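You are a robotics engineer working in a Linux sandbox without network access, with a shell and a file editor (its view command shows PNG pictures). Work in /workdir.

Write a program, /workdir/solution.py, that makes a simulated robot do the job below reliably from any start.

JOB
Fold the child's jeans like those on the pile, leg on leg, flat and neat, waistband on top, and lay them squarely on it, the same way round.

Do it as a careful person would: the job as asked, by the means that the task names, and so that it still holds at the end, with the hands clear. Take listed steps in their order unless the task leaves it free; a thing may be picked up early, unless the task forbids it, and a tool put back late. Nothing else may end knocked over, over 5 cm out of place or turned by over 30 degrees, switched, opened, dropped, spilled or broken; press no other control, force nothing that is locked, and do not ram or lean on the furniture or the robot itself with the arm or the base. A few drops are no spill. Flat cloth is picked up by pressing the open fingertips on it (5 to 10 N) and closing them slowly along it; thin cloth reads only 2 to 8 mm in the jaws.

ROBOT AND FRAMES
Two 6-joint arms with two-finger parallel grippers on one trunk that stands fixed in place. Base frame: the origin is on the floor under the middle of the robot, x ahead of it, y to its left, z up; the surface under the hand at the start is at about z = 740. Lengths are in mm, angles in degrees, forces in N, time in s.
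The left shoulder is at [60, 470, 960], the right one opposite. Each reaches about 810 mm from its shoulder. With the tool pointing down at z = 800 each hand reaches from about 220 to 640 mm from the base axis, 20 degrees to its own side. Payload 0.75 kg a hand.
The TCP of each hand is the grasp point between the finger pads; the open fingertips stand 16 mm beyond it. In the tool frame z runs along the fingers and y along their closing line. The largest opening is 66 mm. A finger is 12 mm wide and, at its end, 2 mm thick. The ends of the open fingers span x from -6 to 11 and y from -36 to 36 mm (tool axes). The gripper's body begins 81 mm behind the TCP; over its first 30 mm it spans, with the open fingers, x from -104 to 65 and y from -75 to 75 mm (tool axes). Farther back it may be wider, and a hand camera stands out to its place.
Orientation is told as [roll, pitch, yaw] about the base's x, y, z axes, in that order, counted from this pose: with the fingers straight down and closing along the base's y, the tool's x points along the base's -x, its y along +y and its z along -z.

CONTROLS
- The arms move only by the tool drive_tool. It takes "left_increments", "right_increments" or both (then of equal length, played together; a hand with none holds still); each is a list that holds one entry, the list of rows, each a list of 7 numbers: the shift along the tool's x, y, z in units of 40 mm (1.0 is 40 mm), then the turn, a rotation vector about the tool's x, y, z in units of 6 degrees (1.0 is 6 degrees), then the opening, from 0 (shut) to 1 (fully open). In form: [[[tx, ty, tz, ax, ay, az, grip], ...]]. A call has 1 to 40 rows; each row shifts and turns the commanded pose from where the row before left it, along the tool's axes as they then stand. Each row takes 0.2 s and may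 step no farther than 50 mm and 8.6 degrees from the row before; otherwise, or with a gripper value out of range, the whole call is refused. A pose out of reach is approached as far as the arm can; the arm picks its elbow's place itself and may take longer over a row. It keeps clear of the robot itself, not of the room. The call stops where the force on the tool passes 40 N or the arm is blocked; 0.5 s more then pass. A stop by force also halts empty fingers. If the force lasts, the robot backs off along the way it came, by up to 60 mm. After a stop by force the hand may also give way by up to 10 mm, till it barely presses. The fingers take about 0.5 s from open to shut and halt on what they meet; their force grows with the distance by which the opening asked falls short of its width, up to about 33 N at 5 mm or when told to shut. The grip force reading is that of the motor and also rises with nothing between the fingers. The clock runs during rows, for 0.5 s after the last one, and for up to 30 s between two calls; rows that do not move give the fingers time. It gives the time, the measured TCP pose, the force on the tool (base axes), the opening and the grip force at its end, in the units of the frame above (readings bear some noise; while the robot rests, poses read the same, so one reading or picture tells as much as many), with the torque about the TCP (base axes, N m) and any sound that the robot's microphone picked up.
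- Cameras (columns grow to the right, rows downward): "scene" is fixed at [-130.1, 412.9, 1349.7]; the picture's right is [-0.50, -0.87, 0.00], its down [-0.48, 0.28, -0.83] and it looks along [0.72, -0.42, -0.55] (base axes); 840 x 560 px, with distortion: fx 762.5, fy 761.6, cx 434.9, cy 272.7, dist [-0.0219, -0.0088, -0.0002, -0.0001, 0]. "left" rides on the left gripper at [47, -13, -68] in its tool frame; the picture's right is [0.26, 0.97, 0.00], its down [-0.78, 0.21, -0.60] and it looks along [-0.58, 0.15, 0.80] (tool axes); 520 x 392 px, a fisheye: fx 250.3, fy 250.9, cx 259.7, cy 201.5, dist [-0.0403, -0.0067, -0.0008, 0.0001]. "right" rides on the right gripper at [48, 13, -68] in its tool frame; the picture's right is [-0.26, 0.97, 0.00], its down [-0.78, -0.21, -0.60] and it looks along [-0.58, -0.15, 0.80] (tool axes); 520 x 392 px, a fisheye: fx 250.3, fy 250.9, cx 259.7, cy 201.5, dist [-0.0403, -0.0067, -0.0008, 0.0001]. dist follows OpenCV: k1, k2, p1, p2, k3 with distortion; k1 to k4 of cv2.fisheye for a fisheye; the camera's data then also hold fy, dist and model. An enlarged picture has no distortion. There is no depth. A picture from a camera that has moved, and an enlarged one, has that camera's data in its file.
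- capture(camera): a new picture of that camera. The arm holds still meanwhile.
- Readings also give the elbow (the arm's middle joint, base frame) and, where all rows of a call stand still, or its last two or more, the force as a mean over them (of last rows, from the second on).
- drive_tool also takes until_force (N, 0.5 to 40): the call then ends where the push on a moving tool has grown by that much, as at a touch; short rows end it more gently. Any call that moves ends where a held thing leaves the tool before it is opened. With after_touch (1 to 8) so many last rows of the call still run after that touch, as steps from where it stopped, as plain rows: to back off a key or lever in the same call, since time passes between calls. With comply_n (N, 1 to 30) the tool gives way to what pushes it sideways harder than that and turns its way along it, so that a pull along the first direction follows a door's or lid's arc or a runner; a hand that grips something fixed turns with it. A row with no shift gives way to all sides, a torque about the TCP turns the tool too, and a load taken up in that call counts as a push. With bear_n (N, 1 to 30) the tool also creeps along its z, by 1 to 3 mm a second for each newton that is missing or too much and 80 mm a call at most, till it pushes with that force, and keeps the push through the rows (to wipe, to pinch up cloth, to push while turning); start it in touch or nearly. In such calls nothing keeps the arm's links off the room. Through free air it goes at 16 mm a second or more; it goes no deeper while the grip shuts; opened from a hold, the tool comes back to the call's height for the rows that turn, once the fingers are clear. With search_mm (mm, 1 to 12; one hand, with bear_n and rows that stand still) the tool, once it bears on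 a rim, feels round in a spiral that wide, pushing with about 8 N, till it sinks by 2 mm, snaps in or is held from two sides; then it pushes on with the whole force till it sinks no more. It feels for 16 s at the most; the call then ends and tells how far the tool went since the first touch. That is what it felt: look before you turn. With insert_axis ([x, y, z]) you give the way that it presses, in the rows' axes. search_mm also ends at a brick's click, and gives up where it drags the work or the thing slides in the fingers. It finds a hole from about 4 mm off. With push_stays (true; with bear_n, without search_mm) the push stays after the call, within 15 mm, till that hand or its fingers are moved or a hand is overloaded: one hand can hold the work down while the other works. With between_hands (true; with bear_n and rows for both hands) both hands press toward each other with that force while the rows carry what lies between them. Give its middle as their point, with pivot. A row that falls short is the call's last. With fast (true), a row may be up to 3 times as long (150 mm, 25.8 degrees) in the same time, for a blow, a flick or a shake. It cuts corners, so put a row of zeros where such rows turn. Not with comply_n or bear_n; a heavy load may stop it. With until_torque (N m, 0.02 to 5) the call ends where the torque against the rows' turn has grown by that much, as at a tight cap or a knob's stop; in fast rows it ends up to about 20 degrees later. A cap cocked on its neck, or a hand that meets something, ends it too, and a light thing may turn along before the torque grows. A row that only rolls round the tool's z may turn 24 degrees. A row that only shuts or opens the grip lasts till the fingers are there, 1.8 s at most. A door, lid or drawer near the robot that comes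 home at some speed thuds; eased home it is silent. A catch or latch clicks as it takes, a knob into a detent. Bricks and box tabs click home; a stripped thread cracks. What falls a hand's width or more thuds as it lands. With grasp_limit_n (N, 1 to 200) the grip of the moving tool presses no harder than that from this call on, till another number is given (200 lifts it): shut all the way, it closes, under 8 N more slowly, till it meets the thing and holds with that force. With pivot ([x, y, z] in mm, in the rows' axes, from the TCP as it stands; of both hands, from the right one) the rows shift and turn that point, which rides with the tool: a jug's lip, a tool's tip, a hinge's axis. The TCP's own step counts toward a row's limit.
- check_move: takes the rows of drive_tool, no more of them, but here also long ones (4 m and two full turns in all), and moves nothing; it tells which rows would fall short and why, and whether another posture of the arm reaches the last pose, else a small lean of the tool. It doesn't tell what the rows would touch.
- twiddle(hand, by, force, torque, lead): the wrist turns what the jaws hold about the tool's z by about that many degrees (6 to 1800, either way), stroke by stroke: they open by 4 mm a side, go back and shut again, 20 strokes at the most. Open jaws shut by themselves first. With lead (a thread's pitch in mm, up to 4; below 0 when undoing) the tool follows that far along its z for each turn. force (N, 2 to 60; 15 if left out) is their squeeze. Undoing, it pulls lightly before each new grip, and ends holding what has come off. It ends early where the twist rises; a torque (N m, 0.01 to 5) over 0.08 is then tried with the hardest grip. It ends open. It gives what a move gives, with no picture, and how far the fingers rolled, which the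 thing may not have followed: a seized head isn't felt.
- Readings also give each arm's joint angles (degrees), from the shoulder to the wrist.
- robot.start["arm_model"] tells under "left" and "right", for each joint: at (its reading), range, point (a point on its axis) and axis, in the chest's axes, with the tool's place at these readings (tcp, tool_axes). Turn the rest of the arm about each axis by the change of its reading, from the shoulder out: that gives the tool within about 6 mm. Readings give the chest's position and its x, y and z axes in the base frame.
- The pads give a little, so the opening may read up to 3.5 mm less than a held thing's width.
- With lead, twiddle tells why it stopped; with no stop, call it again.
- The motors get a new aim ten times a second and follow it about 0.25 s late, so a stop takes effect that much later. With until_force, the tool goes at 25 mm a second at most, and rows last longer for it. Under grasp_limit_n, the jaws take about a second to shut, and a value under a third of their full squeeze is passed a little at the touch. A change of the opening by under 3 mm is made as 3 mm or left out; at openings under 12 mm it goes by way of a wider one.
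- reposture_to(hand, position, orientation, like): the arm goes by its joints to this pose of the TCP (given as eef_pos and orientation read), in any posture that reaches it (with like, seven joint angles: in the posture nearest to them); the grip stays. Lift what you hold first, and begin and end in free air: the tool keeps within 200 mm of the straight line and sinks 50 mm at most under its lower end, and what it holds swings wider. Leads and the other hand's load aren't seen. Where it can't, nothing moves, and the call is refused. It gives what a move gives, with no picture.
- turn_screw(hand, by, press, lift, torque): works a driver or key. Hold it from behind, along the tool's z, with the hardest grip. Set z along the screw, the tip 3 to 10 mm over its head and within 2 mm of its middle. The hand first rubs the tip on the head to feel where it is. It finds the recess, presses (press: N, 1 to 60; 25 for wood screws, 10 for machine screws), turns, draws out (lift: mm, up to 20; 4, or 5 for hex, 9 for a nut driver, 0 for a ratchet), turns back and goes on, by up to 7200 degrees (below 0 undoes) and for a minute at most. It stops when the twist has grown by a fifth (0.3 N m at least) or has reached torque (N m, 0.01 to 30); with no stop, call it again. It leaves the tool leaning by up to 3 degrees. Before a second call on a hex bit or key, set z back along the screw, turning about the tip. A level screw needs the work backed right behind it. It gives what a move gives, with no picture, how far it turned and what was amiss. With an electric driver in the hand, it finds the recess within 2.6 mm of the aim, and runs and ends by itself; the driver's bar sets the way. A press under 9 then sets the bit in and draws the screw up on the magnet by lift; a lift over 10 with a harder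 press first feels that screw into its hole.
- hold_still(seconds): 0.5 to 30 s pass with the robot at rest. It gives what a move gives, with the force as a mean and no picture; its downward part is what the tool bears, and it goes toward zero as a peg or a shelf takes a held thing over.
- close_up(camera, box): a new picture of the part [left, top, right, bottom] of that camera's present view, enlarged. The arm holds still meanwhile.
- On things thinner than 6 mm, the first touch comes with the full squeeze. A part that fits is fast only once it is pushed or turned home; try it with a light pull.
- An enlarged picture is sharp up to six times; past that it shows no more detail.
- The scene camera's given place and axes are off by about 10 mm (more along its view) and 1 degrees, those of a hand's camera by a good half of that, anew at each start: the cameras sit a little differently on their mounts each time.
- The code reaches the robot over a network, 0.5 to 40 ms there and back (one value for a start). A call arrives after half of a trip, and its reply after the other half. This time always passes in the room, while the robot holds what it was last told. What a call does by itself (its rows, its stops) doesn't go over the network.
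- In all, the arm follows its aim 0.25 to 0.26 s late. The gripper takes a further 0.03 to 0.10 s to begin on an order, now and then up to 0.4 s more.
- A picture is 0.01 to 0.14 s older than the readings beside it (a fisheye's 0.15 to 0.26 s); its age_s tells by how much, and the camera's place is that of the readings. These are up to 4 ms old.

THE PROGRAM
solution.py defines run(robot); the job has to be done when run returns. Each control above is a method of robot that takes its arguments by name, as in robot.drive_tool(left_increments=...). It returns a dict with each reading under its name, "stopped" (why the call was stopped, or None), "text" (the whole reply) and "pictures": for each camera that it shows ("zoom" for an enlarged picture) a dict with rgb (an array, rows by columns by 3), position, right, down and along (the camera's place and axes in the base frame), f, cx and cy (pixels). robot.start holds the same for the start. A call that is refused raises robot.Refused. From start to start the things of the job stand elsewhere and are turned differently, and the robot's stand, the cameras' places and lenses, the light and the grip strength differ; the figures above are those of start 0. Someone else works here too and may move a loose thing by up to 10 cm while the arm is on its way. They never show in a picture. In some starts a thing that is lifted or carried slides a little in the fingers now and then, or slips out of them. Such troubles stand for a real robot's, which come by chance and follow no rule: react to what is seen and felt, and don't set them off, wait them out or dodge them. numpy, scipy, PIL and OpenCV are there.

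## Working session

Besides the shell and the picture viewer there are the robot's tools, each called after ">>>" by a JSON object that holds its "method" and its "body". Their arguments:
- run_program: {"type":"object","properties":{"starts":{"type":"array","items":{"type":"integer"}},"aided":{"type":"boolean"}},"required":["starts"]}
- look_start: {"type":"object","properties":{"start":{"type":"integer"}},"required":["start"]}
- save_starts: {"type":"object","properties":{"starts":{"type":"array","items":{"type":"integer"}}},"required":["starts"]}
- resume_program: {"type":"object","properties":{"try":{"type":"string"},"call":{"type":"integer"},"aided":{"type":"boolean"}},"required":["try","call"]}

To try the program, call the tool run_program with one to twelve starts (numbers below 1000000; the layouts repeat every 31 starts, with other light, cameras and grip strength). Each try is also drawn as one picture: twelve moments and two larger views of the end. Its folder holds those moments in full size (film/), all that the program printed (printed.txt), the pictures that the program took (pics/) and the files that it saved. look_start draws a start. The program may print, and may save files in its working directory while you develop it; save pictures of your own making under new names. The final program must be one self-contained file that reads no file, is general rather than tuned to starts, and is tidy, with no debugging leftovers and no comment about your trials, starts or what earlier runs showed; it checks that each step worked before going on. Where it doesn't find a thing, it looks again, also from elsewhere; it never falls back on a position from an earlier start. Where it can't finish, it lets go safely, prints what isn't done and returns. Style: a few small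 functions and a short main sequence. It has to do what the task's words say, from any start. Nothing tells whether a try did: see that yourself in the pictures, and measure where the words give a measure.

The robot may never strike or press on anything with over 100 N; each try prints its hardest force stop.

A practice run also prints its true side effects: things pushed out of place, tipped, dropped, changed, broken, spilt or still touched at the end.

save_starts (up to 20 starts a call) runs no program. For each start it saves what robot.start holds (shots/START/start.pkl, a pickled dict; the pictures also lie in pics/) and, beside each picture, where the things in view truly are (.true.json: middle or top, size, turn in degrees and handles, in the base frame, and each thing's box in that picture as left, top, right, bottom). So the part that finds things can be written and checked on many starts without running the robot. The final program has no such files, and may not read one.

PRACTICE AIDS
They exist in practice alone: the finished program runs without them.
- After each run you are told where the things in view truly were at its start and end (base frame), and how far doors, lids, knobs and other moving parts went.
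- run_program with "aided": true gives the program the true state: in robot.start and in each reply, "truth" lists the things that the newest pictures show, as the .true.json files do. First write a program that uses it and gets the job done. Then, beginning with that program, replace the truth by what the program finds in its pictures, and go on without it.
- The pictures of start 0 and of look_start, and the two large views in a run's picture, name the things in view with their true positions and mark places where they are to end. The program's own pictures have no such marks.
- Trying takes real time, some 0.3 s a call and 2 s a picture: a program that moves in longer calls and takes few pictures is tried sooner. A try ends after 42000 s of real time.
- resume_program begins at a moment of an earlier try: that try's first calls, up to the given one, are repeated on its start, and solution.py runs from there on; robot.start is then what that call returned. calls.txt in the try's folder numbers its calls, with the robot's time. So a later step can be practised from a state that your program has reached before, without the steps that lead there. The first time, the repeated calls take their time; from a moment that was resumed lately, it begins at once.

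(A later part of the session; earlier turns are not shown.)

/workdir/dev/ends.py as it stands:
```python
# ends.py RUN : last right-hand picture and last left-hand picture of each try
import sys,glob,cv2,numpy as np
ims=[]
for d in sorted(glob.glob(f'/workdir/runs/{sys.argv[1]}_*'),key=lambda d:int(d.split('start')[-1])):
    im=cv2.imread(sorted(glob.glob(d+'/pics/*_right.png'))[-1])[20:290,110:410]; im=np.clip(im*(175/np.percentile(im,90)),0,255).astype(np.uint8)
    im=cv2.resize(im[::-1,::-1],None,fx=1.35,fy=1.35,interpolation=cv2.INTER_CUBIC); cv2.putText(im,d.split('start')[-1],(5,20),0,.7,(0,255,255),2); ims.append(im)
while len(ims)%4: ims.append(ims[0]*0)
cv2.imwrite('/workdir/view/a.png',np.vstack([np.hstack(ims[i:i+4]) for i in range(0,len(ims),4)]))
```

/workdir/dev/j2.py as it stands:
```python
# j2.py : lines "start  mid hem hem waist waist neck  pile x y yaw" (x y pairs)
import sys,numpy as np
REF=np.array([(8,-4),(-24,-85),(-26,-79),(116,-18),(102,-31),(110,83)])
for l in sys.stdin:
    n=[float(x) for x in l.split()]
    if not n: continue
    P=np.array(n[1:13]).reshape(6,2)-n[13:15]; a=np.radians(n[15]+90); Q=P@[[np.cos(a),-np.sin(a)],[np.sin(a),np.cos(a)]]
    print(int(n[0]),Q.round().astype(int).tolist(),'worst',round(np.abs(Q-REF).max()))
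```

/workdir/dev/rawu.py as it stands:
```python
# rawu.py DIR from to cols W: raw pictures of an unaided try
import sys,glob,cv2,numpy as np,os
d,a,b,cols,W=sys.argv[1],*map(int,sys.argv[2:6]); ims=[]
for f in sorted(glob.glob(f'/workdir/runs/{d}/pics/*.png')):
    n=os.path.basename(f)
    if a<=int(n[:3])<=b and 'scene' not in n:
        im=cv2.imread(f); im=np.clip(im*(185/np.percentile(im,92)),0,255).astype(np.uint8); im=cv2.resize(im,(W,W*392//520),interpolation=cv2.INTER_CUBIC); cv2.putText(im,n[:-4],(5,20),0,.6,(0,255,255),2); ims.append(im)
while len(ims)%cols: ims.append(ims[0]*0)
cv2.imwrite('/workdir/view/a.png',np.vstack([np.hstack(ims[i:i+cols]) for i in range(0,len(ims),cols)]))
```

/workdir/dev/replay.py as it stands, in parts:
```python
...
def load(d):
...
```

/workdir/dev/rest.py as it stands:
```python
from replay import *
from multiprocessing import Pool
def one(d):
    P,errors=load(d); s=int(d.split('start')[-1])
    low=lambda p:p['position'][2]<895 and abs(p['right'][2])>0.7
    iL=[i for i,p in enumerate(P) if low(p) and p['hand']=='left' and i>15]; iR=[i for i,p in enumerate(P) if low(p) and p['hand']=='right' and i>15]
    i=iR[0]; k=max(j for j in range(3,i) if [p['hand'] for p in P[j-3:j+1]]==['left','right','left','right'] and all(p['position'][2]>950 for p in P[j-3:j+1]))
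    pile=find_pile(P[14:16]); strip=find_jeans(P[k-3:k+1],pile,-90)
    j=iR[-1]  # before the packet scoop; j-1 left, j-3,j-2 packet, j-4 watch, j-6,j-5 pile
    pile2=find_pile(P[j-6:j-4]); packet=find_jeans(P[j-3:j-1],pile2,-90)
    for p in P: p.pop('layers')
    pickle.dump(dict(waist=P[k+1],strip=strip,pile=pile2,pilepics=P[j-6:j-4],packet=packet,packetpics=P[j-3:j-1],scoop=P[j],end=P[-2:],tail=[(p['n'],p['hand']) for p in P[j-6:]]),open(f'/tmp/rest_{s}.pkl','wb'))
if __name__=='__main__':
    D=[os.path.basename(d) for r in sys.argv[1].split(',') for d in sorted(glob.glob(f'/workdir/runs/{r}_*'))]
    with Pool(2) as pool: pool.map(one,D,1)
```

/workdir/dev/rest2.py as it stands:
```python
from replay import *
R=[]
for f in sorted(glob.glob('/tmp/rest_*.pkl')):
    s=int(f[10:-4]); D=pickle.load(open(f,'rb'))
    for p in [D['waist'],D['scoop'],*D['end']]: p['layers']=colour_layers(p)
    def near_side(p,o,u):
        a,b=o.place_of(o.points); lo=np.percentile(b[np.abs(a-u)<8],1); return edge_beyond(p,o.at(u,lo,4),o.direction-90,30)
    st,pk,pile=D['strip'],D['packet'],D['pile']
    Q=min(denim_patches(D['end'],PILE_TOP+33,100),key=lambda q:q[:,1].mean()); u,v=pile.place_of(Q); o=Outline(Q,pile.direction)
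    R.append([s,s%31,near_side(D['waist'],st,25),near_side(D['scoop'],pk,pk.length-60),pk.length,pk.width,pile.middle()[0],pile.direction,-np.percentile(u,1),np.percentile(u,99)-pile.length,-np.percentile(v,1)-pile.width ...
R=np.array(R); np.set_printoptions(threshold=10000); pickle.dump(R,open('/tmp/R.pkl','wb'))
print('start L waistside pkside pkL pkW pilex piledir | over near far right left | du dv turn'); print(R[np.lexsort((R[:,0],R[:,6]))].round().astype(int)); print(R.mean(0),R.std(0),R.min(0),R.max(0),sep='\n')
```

>>> {"method": "run_program", "body": {"starts": [2116,2117,2121,2122,2123,2124,2125,2139,2141,2143,2144,2165]}}

```text
start 2116: the program ran to its end; ended at 159 s after 122 calls; force stops 0; side effects: none; picture: runs/054_start2116/film.png
truly, at the start (base frame, mm): small jeans middle [400.0, 178.0, 744.0], its own corners (two of the hem, then the upper outer ends) [[253.0, -162.0, 749.0], [626.0, -116.0, 749.0], [487.0, 516.0, 748.0], [238.0, 484.0, 751.0]], the middle of its top edge [361.0, 501.0, 742.0], 100% lying open; folded jeans middle [351.0, -308.0, 779.0], turned -78.0 degrees; pitcher middle [703.0, 560.0, 825.0], turned -99.0 degrees; folded jeans middle [343.0, -316.0, 753.0], turned -81.0 degrees
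truly, at the end (base frame, mm): small jeans middle [358.0, -312.0, 806.0], its own corners (two of the hem, then the upper outer ends) [[340.0, -390.0, 822.0], [336.0, -390.0, 805.0], [464.0, -294.0, 824.0], [454.0, -316.0, 834.0]], the middle of its top edge [431.0, -204.0, 818.0], 24% lying open; folded jeans middle [351.0, -308.0, 779.0], turned -78.0 degrees; folded jeans middle [343.0, -316.0, 753.0], turned -81.0 degrees
Done

start 2117: the program ran to its end; ended at 158 s after 122 calls; force stops 0; side effects: none; picture: runs/054_start2117/film.png
truly, at the start (base frame, mm): small jeans middle [418.0, 76.0, 745.0], its own corners (two of the hem, then the upper outer ends) [[245.0, -251.0, 749.0], [618.0, -236.0, 749.0], [532.0, 404.0, 748.0], [282.0, 394.0, 751.0]], the middle of its top edge [405.0, 400.0, 742.0], 100% lying open; folded jeans middle [400.0, -358.0, 779.0], turned -110.0 degrees
truly, at the end (base frame, mm): small jeans middle [404.0, -363.0, 806.0], its own corners (two of the hem, then the upper outer ends) [[357.0, -436.0, 820.0], [349.0, -418.0, 803.0], [496.0, -411.0, 823.0], [483.0, -427.0, 836.0]], the middle of its top edge [530.0, -322.0, 819.0], 25% lying open; folded jeans middle [400.0, -358.0, 779.0], turned -110.0 degrees; folded jeans middle [394.0, -365.0, 753.0], turned -112.0 degrees
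Done

start 2121: the program ran to its end; ended at 156 s after 121 calls; force stops 0; side effects: none; picture: runs/054_start2121/film.png
truly, at the start (base frame, mm): small jeans middle [499.0, 120.0, 744.0], its own corners (two of the hem, then the upper outer ends) [[321.0, -205.0, 749.0], [697.0, -193.0, 749.0], [616.0, 448.0, 748.0], [365.0, 440.0, 751.0]], the middle of its top edge [489.0, 445.0, 742.0], 100% lying open
truly, at the end (base frame, mm): small jeans middle [590.0, -375.0, 805.0], its own corners (two of the hem, then the upper outer ends) [[569.0, -457.0, 819.0], [567.0, -452.0, 799.0], [698.0, -366.0, 822.0], [689.0, -386.0, 839.0]], the middle of its top edge [680.0, -273.0, 820.0], 25% lying open; folded jeans middle [577.0, -377.0, 779.0], turned -84.0 degrees; folded jeans middle [569.0, -382.0, 753.0], turned -86.0 degrees; soap bar middle [862.0, -510.0, 754.0], turned -88.0 degrees
Done

start 2122: the program ran to its end; ended at 155 s after 123 calls; force stops 0; side effects: none; picture: runs/054_start2122/film.png
truly, at the start (base frame, mm): small jeans middle [505.0, 129.0, 744.0], its own corners (two of the hem, then the upper outer ends) [[341.0, -203.0, 749.0], [715.0, -176.0, 749.0], [609.0, 462.0, 748.0], [358.0, 443.0, 751.0]], the middle of its top edge [482.0, 453.0, 742.0], 100% lying open
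truly, at the end (base frame, mm): small jeans middle [503.0, -408.0, 806.0], its own corners (two of the hem, then the upper outer ends) [[440.0, -456.0, 821.0], [428.0, -461.0, 806.0], [589.0, -476.0, 824.0], [576.0, -474.0, 837.0]], the middle of its top edge [635.0, -375.0, 811.0], 24% lying open; folded jeans middle [496.0, -405.0, 779.0], turned -118.0 degrees; folded jeans middle [489.0, -410.0, 753.0], turned -120.0 degrees
Done

start 2123: the program ran to its end; ended at 159 s after 120 calls; force stops 0; side effects: none; picture: runs/054_start2123/film.png
truly, at the start (base frame, mm): small jeans middle [555.0, 94.0, 744.0], its own corners (two of the hem, then the upper outer ends) [[332.0, -202.0, 749.0], [705.0, -245.0, 749.0], [718.0, 402.0, 748.0], [468.0, 430.0, 751.0]], the middle of its top edge [591.0, 417.0, 742.0], 100% lying open
truly, at the end (base frame, mm): small jeans middle [558.0, -365.0, 806.0], its own corners (two of the hem, then the upper outer ends) [[516.0, -442.0, 819.0], [517.0, -426.0, 801.0], [661.0, -394.0, 828.0], [651.0, -402.0, 839.0]], the middle of its top edge [671.0, -287.0, 813.0], 24% lying open; folded jeans middle [557.0, -367.0, 779.0], turned -100.0 degrees; folded jeans middle [553.0, -376.0, 753.0], turned -102.0 degrees
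Done

start 2124: the program ran to its end; ended at 153 s after 121 calls; force stops 0; side effects: none; picture: runs/054_start2124/film.png
truly, at the start (base frame, mm): small jeans middle [410.0, 99.0, 744.0], its own corners (two of the hem, then the upper outer ends) [[281.0, -248.0, 749.0], [651.0, -183.0, 749.0], [480.0, 441.0, 748.0], [232.0, 396.0, 751.0]], the middle of its top edge [354.0, 419.0, 742.0], 100% lying open; folded jeans middle [479.0, -337.0, 779.0], turned -91.0 degrees; folded jeans middle [476.0, -341.0, 753.0], turned -94.0 degrees; pitcher middle [753.0, 510.0, 825.0], turned -99.0 degrees
truly, at the end (base frame, mm): small jeans middle [487.0, -339.0, 806.0], its own corners (two of the hem, then the upper outer ends) [[449.0, -411.0, 822.0], [440.0, -405.0, 805.0], [596.0, -357.0, 824.0], [583.0, -368.0, 836.0]], the middle of its top edge [590.0, -251.0, 816.0], 24% lying open; folded jeans middle [479.0, -337.0, 779.0], turned -91.0 degrees; folded jeans middle [476.0, -341.0, 753.0], turned -94.0 degrees; soap bar middle [762.0, -510.0, 754.0], turned -88.0 degrees
Done

start 2125: the program ran to its end; ended at 168 s after 135 calls; force stops 0; side effects: none; picture: runs/054_start2125/film.png
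truly, at the start (base frame, mm): small jeans middle [452.0, 111.0, 744.0], its own corners (two of the hem, then the upper outer ends) [[264.0, -208.0, 749.0], [639.0, -209.0, 749.0], [580.0, 435.0, 748.0], [329.0, 435.0, 751.0]], the middle of its top edge [452.0, 436.0, 742.0], 100% lying open
truly, at the end (base frame, mm): small jeans middle [544.0, -404.0, 806.0], its own corners (two of the hem, then the upper outer ends) [[483.0, -454.0, 820.0], [480.0, -452.0, 804.0], [642.0, -451.0, 825.0], [625.0, -458.0, 838.0]], the middle of its top edge [666.0, -349.0, 816.0], 23% lying open; folded jeans middle [538.0, -404.0, 779.0], turned -105.0 degrees; folded jeans middle [533.0, -411.0, 753.0], turned -107.0 degrees; soap bar middle [812.0, -510.0, 754.0], turned -88.0 degrees
Done

start 2139: the program ran to its end; ended at 155 s after 121 calls; force stops 0; side effects: none; picture: runs/054_start2139/film.png
truly, at the start (base frame, mm): small jeans middle [449.0, 107.0, 744.0], its own corners (two of the hem, then the upper outer ends) [[270.0, -217.0, 749.0], [645.0, -207.0, 749.0], [568.0, 435.0, 748.0], [317.0, 428.0, 751.0]], the middle of its top edge [441.0, 432.0, 742.0], 100% lying open
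truly, at the end (base frame, mm): small jeans middle [428.0, -387.0, 806.0], its own corners (two of the hem, then the upper outer ends) [[389.0, -455.0, 822.0], [388.0, -454.0, 807.0], [530.0, -401.0, 826.0], [514.0, -416.0, 837.0]], the middle of its top edge [525.0, -300.0, 817.0], 23% lying open; folded jeans middle [424.0, -385.0, 779.0], turned -90.0 degrees; folded jeans middle [421.0, -388.0, 753.0], turned -93.0 degrees; soap bar middle [762.0, -510.0, 754.0], turned -88.0 degrees
Done

start 2141: the program ran to its end; ended at 176 s after 142 calls; force stops 0; side effects: none; picture: runs/054_start2141/film.png
truly, at the start (base frame, mm): small jeans middle [417.0, 137.0, 744.0], its own corners (two of the hem, then the upper outer ends) [[223.0, -179.0, 749.0], [598.0, -186.0, 749.0], [551.0, 459.0, 748.0], [299.0, 463.0, 751.0]], the middle of its top edge [423.0, 462.0, 742.0], 100% lying open; pitcher middle [753.0, 560.0, 825.0], turned -99.0 degrees; folded jeans middle [510.0, -291.0, 779.0], turned -89.0 degrees; folded jeans middle [506.0, -293.0, 753.0], turned -92.0 degrees
truly, at the end (base frame, mm): small jeans middle [511.0, -290.0, 806.0], its own corners (two of the hem, then the upper outer ends) [[474.0, -358.0, 822.0], [467.0, -360.0, 807.0], [619.0, -298.0, 826.0], [605.0, -319.0, 838.0]], the middle of its top edge [612.0, -210.0, 822.0], 24% lying open; folded jeans middle [510.0, -291.0, 779.0], turned -89.0 degrees; folded jeans middle [506.0, -293.0, 753.0], turned -92.0 degrees; soap bar middle [762.0, -460.0, 754.0], turned -88.0 degrees
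Done

start 2143: the program ran to its end; ended at 155 s after 121 calls; force stops 0; side effects: none; picture: runs/054_start2143/film.png
truly, at the start (base frame, mm): small jeans middle [447.0, 169.0, 744.0], its own corners (two of the hem, then the upper outer ends) [[230.0, -132.0, 749.0], [604.0, -166.0, 749.0], [604.0, 480.0, 748.0], [353.0, 503.0, 751.0]], the middle of its top edge [477.0, 493.0, 742.0], 100% lying open; folded jeans middle [432.0, -312.0, 779.0], turned -63.0 degrees; folded jeans middle [427.0, -321.0, 753.0], turned -66.0 degrees; pitcher middle [753.0, 560.0, 825.0], turned -99.0 degrees
truly, at the end (base frame, mm): small jeans middle [442.0, -312.0, 806.0], its own corners (two of the hem, then the upper outer ends) [[441.0, -397.0, 822.0], [441.0, -390.0, 803.0], [542.0, -273.0, 824.0], [538.0, -302.0, 838.0]], the middle of its top edge [497.0, -195.0, 822.0], 24% lying open; folded jeans middle [432.0, -312.0, 779.0], turned -63.0 degrees; folded jeans middle [427.0, -321.0, 753.0], turned -66.0 degrees; soap bar middle [762.0, -460.0, 754.0], turned -88.0 degrees
Done

start 2144: the program ran to its end; ended at 157 s after 124 calls; force stops 0; side effects: none; picture: runs/054_start2144/film.png
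truly, at the start (base frame, mm): small jeans middle [412.0, 120.0, 744.0], its own corners (two of the hem, then the upper outer ends) [[216.0, -194.0, 749.0], [591.0, -204.0, 749.0], [548.0, 441.0, 748.0], [297.0, 447.0, 751.0]], the middle of its top edge [420.0, 445.0, 742.0], 100% lying open; pitcher middle [753.0, 510.0, 825.0], turned -99.0 degrees
truly, at the end (base frame, mm): small jeans middle [471.0, -388.0, 806.0], its own corners (two of the hem, then the upper outer ends) [[408.0, -444.0, 825.0], [409.0, -436.0, 806.0], [566.0, -442.0, 825.0], [544.0, -458.0, 837.0]], the middle of its top edge [598.0, -359.0, 822.0], 25% lying open; folded jeans middle [465.0, -382.0, 779.0], turned -114.0 degrees; folded jeans middle [458.0, -388.0, 753.0], turned -116.0 degrees; soap bar middle [762.0, -510.0, 754.0], turned -88.0 degrees
Done

start 2165: the program ran to its end; ended at 157 s after 118 calls; force stops 0; side effects: none; picture: runs/054_start2165/film.png
truly, at the start (base frame, mm): small jeans middle [371.0, 66.0, 745.0], its own corners (two of the hem, then the upper outer ends) [[186.0, -254.0, 749.0], [556.0, -254.0, 750.0], [497.0, 390.0, 748.0], [247.0, 389.0, 751.0]], the middle of its top edge [370.0, 391.0, 742.0], 100% lying open; folded jeans middle [378.0, -348.0, 780.0], turned -74.0 degrees
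truly, at the end (base frame, mm): small jeans middle [387.0, -342.0, 807.0], its own corners (two of the hem, then the upper outer ends) [[376.0, -421.0, 816.0], [368.0, -430.0, 804.0], [498.0, -338.0, 829.0], [484.0, -336.0, 844.0]], the middle of its top edge [464.0, -227.0, 805.0], 24% lying open; folded jeans middle [375.0, -345.0, 779.0], turned -73.0 degrees; folded jeans middle [371.0, -357.0, 753.0], turned -77.0 degrees
Done
```

```bash
cd /workdir/dev; cmp ../solution.py solution_052.py && echo same; python3 j2.py <<'E'
2116 358 -312 340 -390 336 -390 464 -294 454 -316 431 -204 351 -308 -78
2117 404 -363 357 -436 349 -418 496 -411 483 -427 530 -322 400 -358 -110
2121 590 -375 569 -457 567 -452 698 -366 689 -386 680 -273 577 -377 -84
2122 503 -408 440 -456 428 -461 589 -476 576 -474 635 -375 496 -405 -118
2123 558 -365 516 -442 517 -426 661 -394 651 -402 671 -287 557 -367 -100
2124 487 -339 449 -411 440 -405 596 -357 583 -368 590 -251 479 -337 -91
2125 544 -404 483 -454 480 -452 642 -451 625 -458 666 -349 538 -404 -105
2139 428 -387 389 -455 388 -454 530 -401 514 -416 525 -300 424 -385 -90
2141 511 -290 474 -358 467 -360 619 -298 605 -319 612 -210 510 -291 -89
2143 442 -312 441 -397 441 -390 542 -273 538 -302 497 -195 432 -312 -63
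2144 471 -388 408 -444 409 -436 566 -442 544 -458 598 -359 465 -382 -114
2165 387 -342 376 -421 368 -430 498 -338 484 -336 464 -227 375 -345 -73
E
python3 lat.py 054; rm -f /tmp/rest_*.pkl; OMP_NUM_THREADS=1 OPENBLAS_NUM_THREADS=1 python3 rest.py 054; python3 rest2.py; python3 obl.py 054 0 12; cp ../view/a.png ../view/b.png; python3 ends.py 054
```

```text
same
2116 [[6, -5], [-28, -78], [-32, -77], [113, -10], [99, -29], [100, 85]] worst 10
2117 [[5, -3], [-14, -88], [-27, -74], [108, -17], [102, -36], [110, 78]] worst 10
2121 [[13, 1], [-16, -79], [-18, -74], [121, -2], [110, -21], [113, 93]] worst 16
2122 [[8, 1], [-26, -71], [-34, -81], [115, -19], [103, -23], [109, 92]] worst 14
2123 [[1, 2], [-27, -81], [-29, -65], [107, -9], [99, -18], [98, 99]] worst 16
2124 [[8, -2], [-29, -75], [-38, -69], [117, -18], [105, -29], [109, 88]] worst 12
2125 [[6, 2], [-40, -63], [-44, -61], [113, -18], [98, -30], [109, 86]] worst 22
2139 [[4, -2], [-35, -70], [-36, -69], [106, -16], [90, -31], [101, 85]] worst 15
2141 [[1, 1], [-37, -66], [-44, -68], [109, -9], [94, -30], [103, 79]] worst 19
2143 [[9, -5], [-31, -80], [-27, -74], [116, -15], [99, -39], [111, 75]] worst 8
2144 [[8, -3], [-27, -80], [-29, -72], [117, -14], [103, -37], [112, 75]] worst 8
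2165 [[12, -1], [-21, -73], [-32, -79], [120, -29], [107, -23], [120, 87]] worst 12
near far mid heading start L
[[  51  -59   -4   91 2116    8]
 [  53  -67   -7   84 2123   15]
 [  54  -63   -4  101 2124   16]
 [  54  -62   -4   89 2165   26]
 [  55  -55    0   91 2125   17]
 [  55  -55    0   93 2121   13]
 [  57  -53    2   82 2143    4]
 [  58  -60   -1   95 2139    0]
 [  59  -54    2   92 2122   14]
 [  60  -56    2   88 2141    2]
 [  60  -52    4   87 2144    5]
 [  61  -60    0   87 2117    9]]
[  56.4  -58.    -0.8   90.2 2131.7   10.8] [ 3.1  4.4  3.2  4.9 14.1  7.2]
start L waistside pkside pkL pkW pilex piledir | over near far right left | du dv turn
[[2116    8    4   30  245  171  343   11   -3    1   -9   -3    2    3    1]
 [2165   26   -2   22  246  170  378   17   -8    2  -12   -2    6    5    1]
 [2117    9   16   30  244  171  398  -19    1   -2   -6   -4   -2    1    0]
 [2139    0    2   30  242  167  423    0    0   -2  -10   -2    0    4   -1]
 [2143    4   16   30  242  166  425   26   -6   -1   -8   -7    3    1   -1]
 [2144    5    8   30  239  171  462  -24   -3   -2   -7   -2    1    3   -3]
 [2124   16    6   30  239  163  477    0   -4    0  -10   -3    1    5    3]
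 [2122   14    0   30  240  169  493  -27   -4   -3  -12    0    1    6    1]
 [2141    2   12   30  240  173  513    1    3   -9  -10    1   -5    5    1]
 [2125   17    0   28  239  161  531  -15   -7   -5  -10   -1    1    4    1]
 [2123   15    0   28  240  168  559  -10    2   -7   -7    2   -5    4    2]
 [2121   13    8   30  244  177  567    6   -7    5   -9    5    7    8    3]]
[2131.7   10.8    5.8   29.3  241.7  168.9  464.    -2.7   -3.    -2.1   -9.2   -1.2    0.8    4.3    0.8]
[14.1  7.2  6.   2.5  2.4  4.1 69.1 15.8  3.5  3.8  1.9  3.   3.4  1.9  1.6]
[2116.     0.    -1.5   21.5  238.6  161.3  342.7  -26.6   -7.7   -8.9  -12.3   -6.5   -4.8    1.1   -2.5]
[2165.    26.    16.5   30.5  246.1  176.8  566.9   26.4    2.8    5.2   -5.7    5.5    6.8    8.5    3.3]
[(102, 2124, 16, 1, 286), (95, 2139, 0, 1, 279), (91, 2116, 8, 1, 270), (91, 2121, 13, 1, 330), (91, 2122, 14, 1, 348), (91, 2125, 17, 2, 268), (89, 2165, 26, 1, 225), (88, 2141, 2, 1, 270), (87, 2117, 9, 1, 297), (86, 2144, 5, 1, 242), (85, 2123, 15, 1, 358), (80, 2143, 4, 1, 265)]
```

View /workdir/view/a.png

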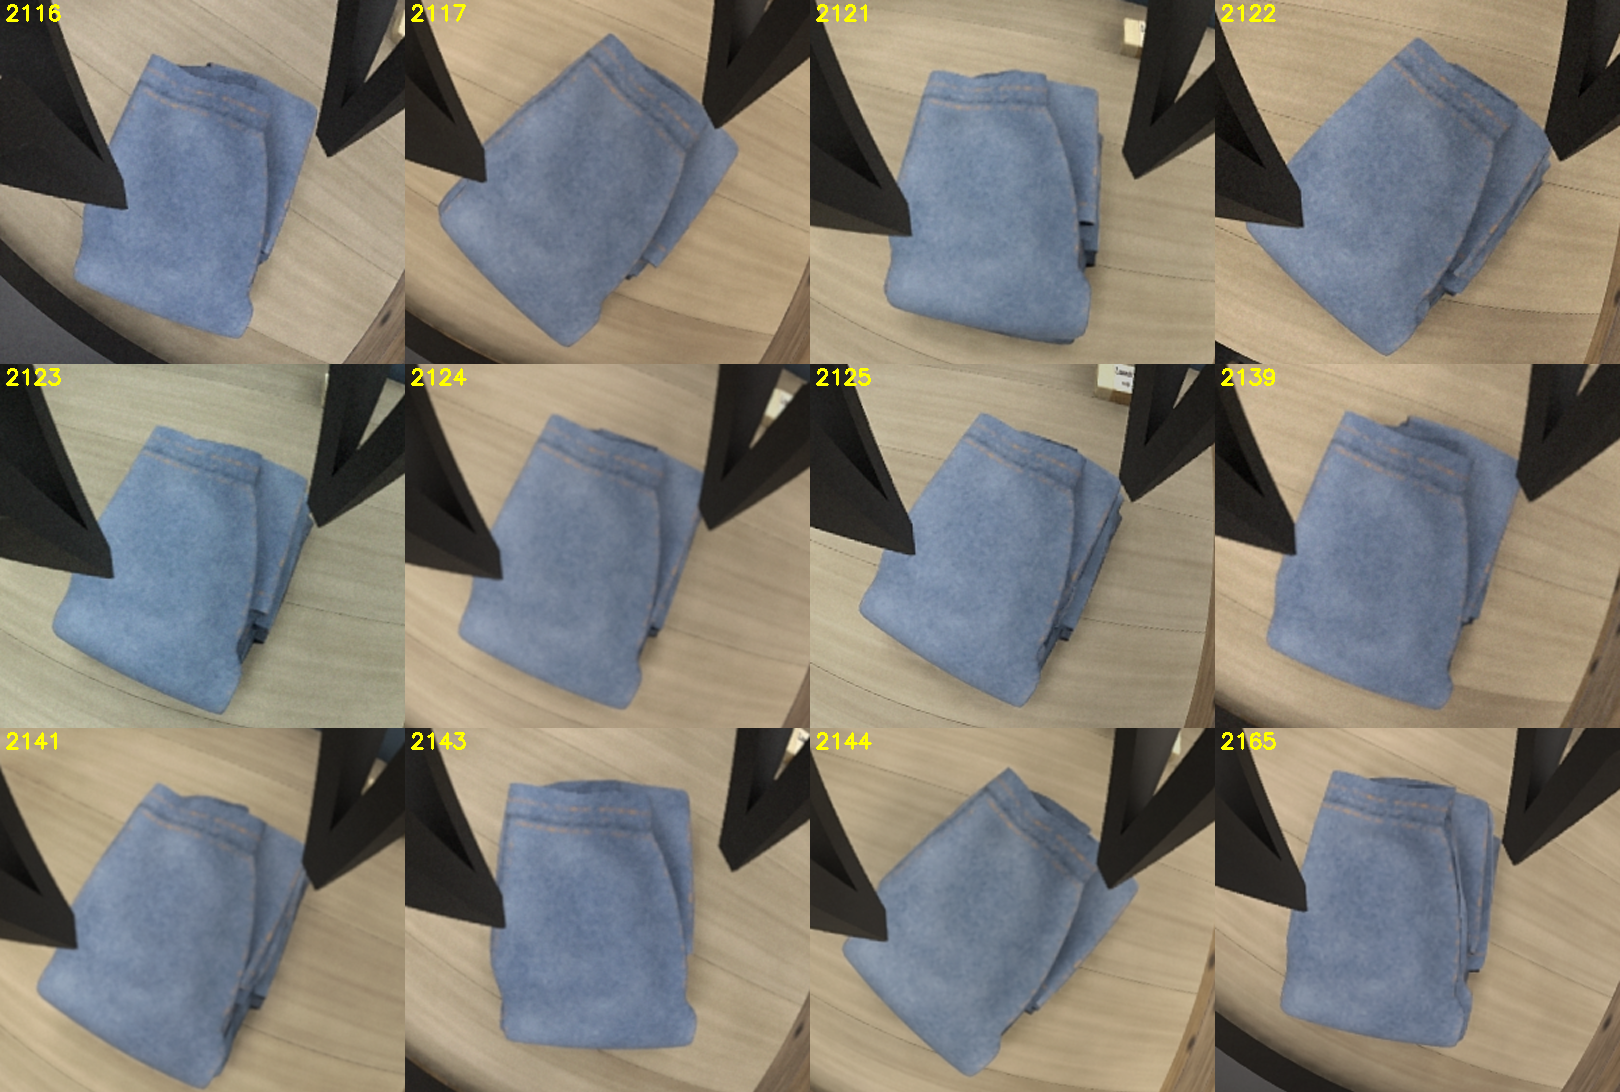

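View /workdir/view/b.png

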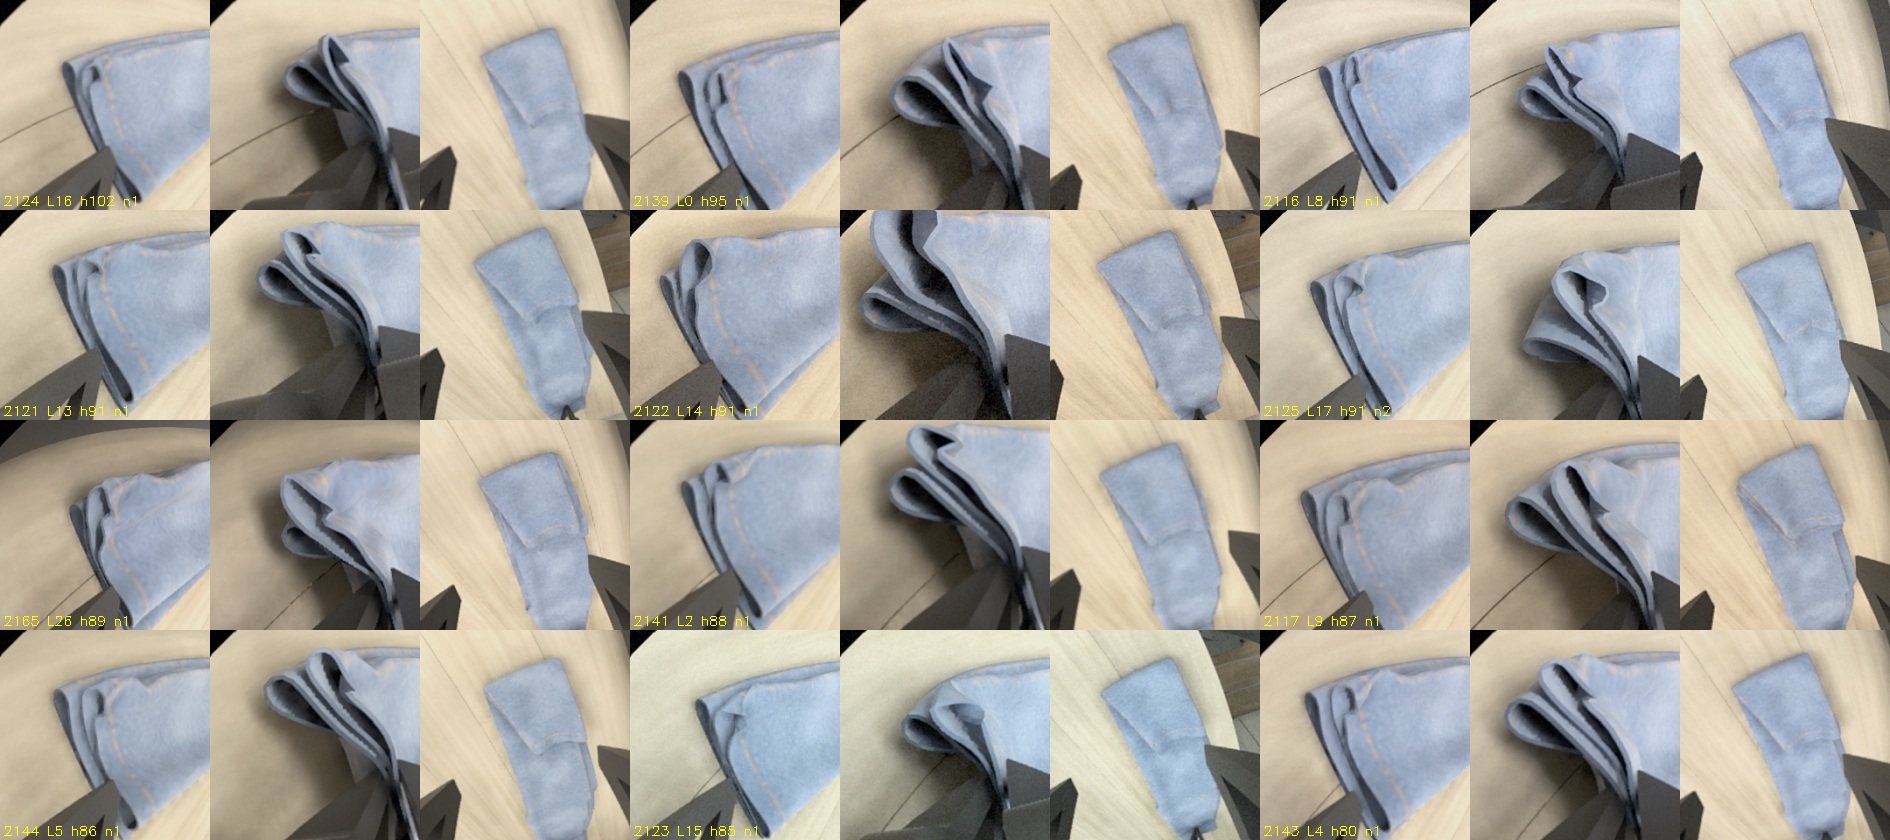

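```bash
cd /workdir; python3 - <<'E'
import glob,json
n=0
for d in sorted(glob.glob('runs/05[34]_*')):
    c={}
    for h in ('left','right'):
        J=[json.load(open(f)) for f in sorted(glob.glob(f'{d}/pics/*_{h}.json'))][8:]
        c[h]=sum(p['position'][2]<895 and abs(p['right'][2])>0.7 for p in J)
    extra=(c['left']-2,c['right']-3); n+=any(e>0 for e in extra)
    print(d[5:],extra,open(d+'/printed.txt').read().strip(),open(d+'/solution.py').read()==open('solution.py').read())
print('tries with a repeated scoop',n)
E
grep -nE "open\(|pickle|truth|# dev|note\(|tag\(|start [0-9]|trial|TODO|imwrite" solution.py; python3 -m pyflakes solution.py 2>&1 | head -3; python3 -c "import solution; print('imports')"
```

```text
053_start2115 (0, 4) Done True
053_start2120 (0, 0) Done True
053_start2126 (0, 0) Done True
053_start2128 (0, 0) Done True
053_start2137 (0, 0) Done True
053_start2140 (0, 0) Done True
053_start2142 (0, 2) Done True
053_start2145 (0, 2) Done True
053_start2162 (0, 0) Done True
053_start2163 (0, 2) Done True
053_start2166 (0, 0) Done True
053_start2176 (0, 0) Done True
054_start2116 (0, 0) Done True
054_start2117 (0, 0) Done True
054_start2121 (0, 0) Done True
054_start2122 (0, 0) Done True
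054_start2123 (0, 0) Done True
054_start2124 (0, 0) Done True
054_start2125 (0, 2) Done True
054_start2139 (0, 0) Done True
054_start2141 (1, 0) Done True
054_start2143 (0, 0) Done True
054_start2144 (0, 0) Done True
054_start2165 (0, 0) Done True
tries with a repeated scoop 6
python3.13: No module named pyflakes
imports
```

```bash
cd /workdir/dev; ls ../runs/054_start2141/pics/*.png | xargs -n1 basename | tr '\n' ' '; python3 rawu.py 054_start2141 26 95 5 380
```

```text
000_left.png 000_right.png 000_scene.png 001_left.png 002_right.png 004_left.png 005_right.png 008_left.png 009_right.png 011_left.png 012_right.png 014_left.png 015_right.png 018_left.png 019_right.png 021_left.png 022_right.png 025_right.png 027_right.png 030_left.png 044_right.png 047_right.png 049_left.png 050_right.png 052_left.png 053_right.png 056_left.png 057_right.png 071_left.png 072_right.png 075_left.png 076_right.png 078_left.png 087_left.png 091_right.png 093_right.png 096_right.png 105_right.png 115_right.png 117_right.png 125_right.png 127_right.png 130_left.png 133_right.png 136_right.png 138_left.png 140_right.png 149_left.png 153_left.png 163_right.png 165_right.png 
```

View /workdir/view/a.png

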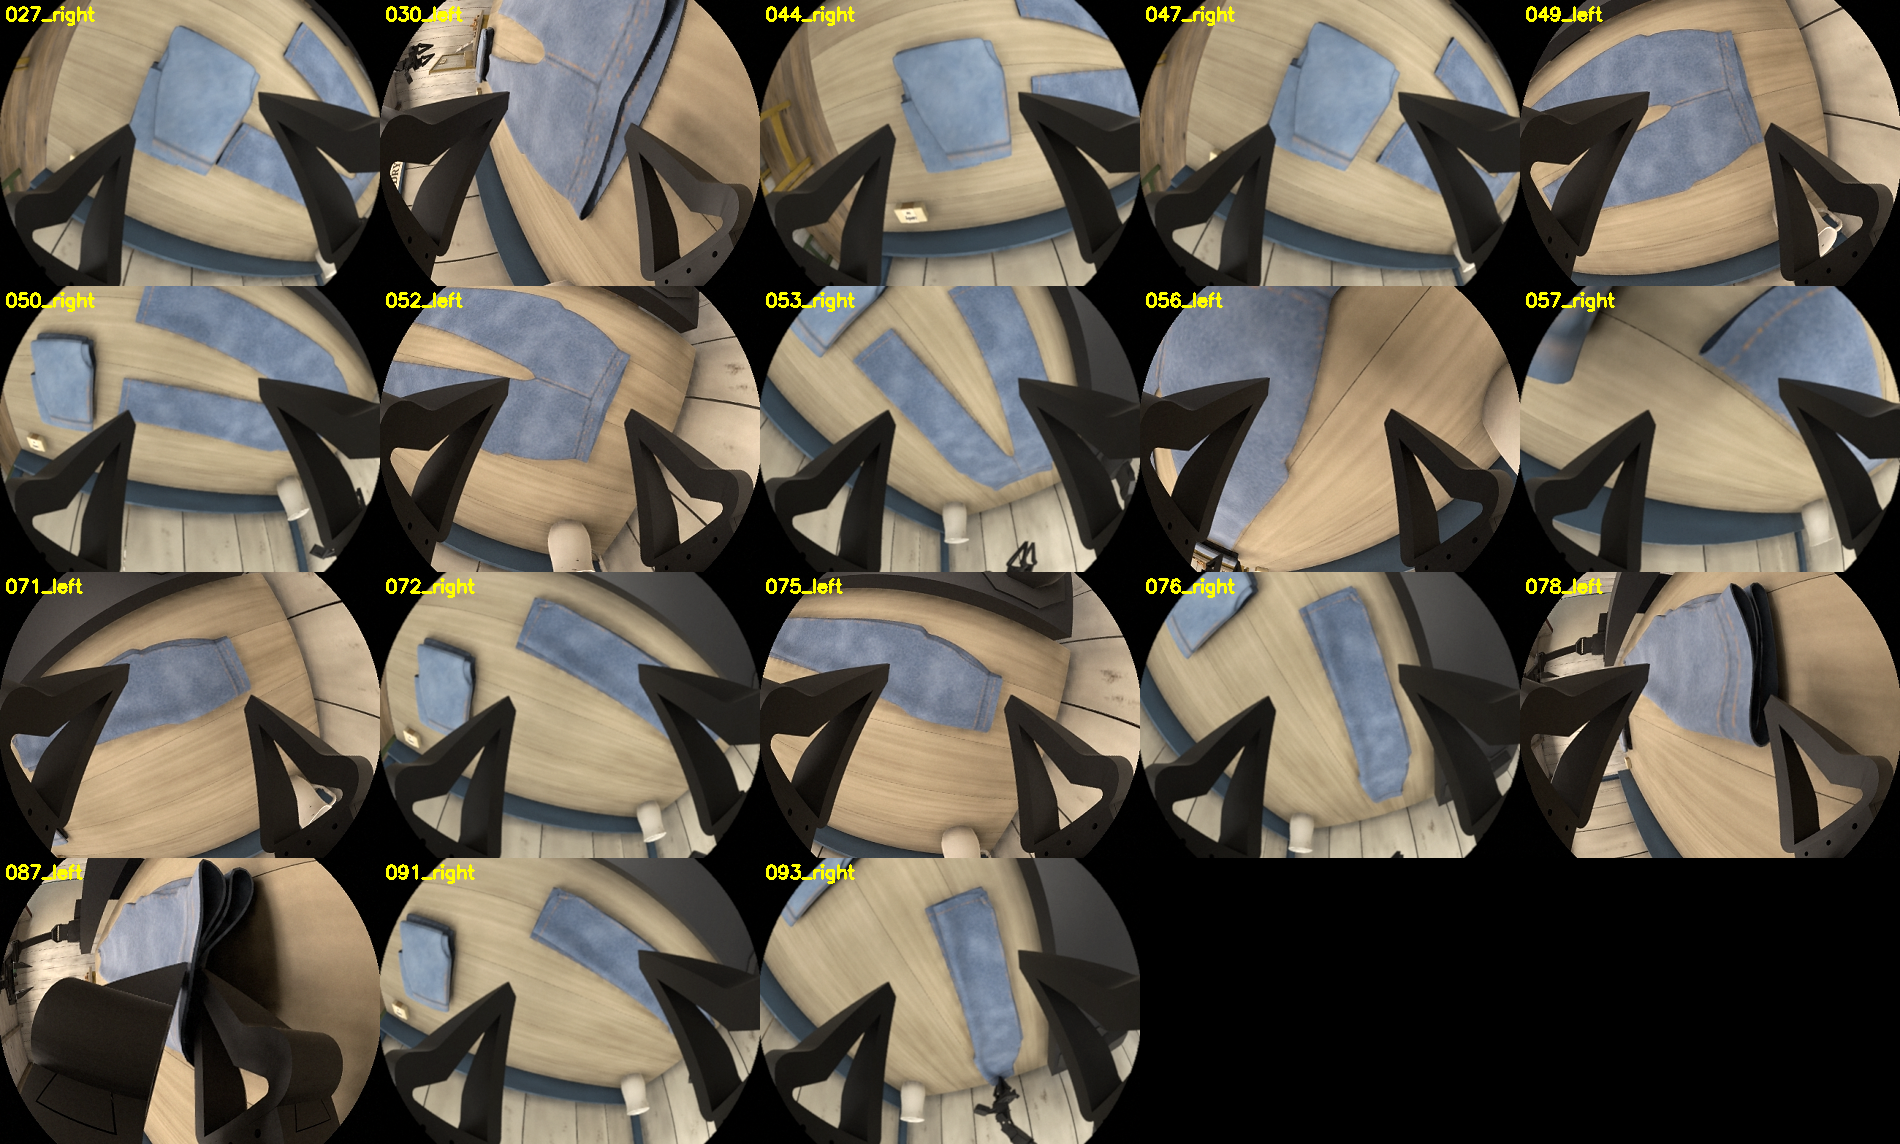

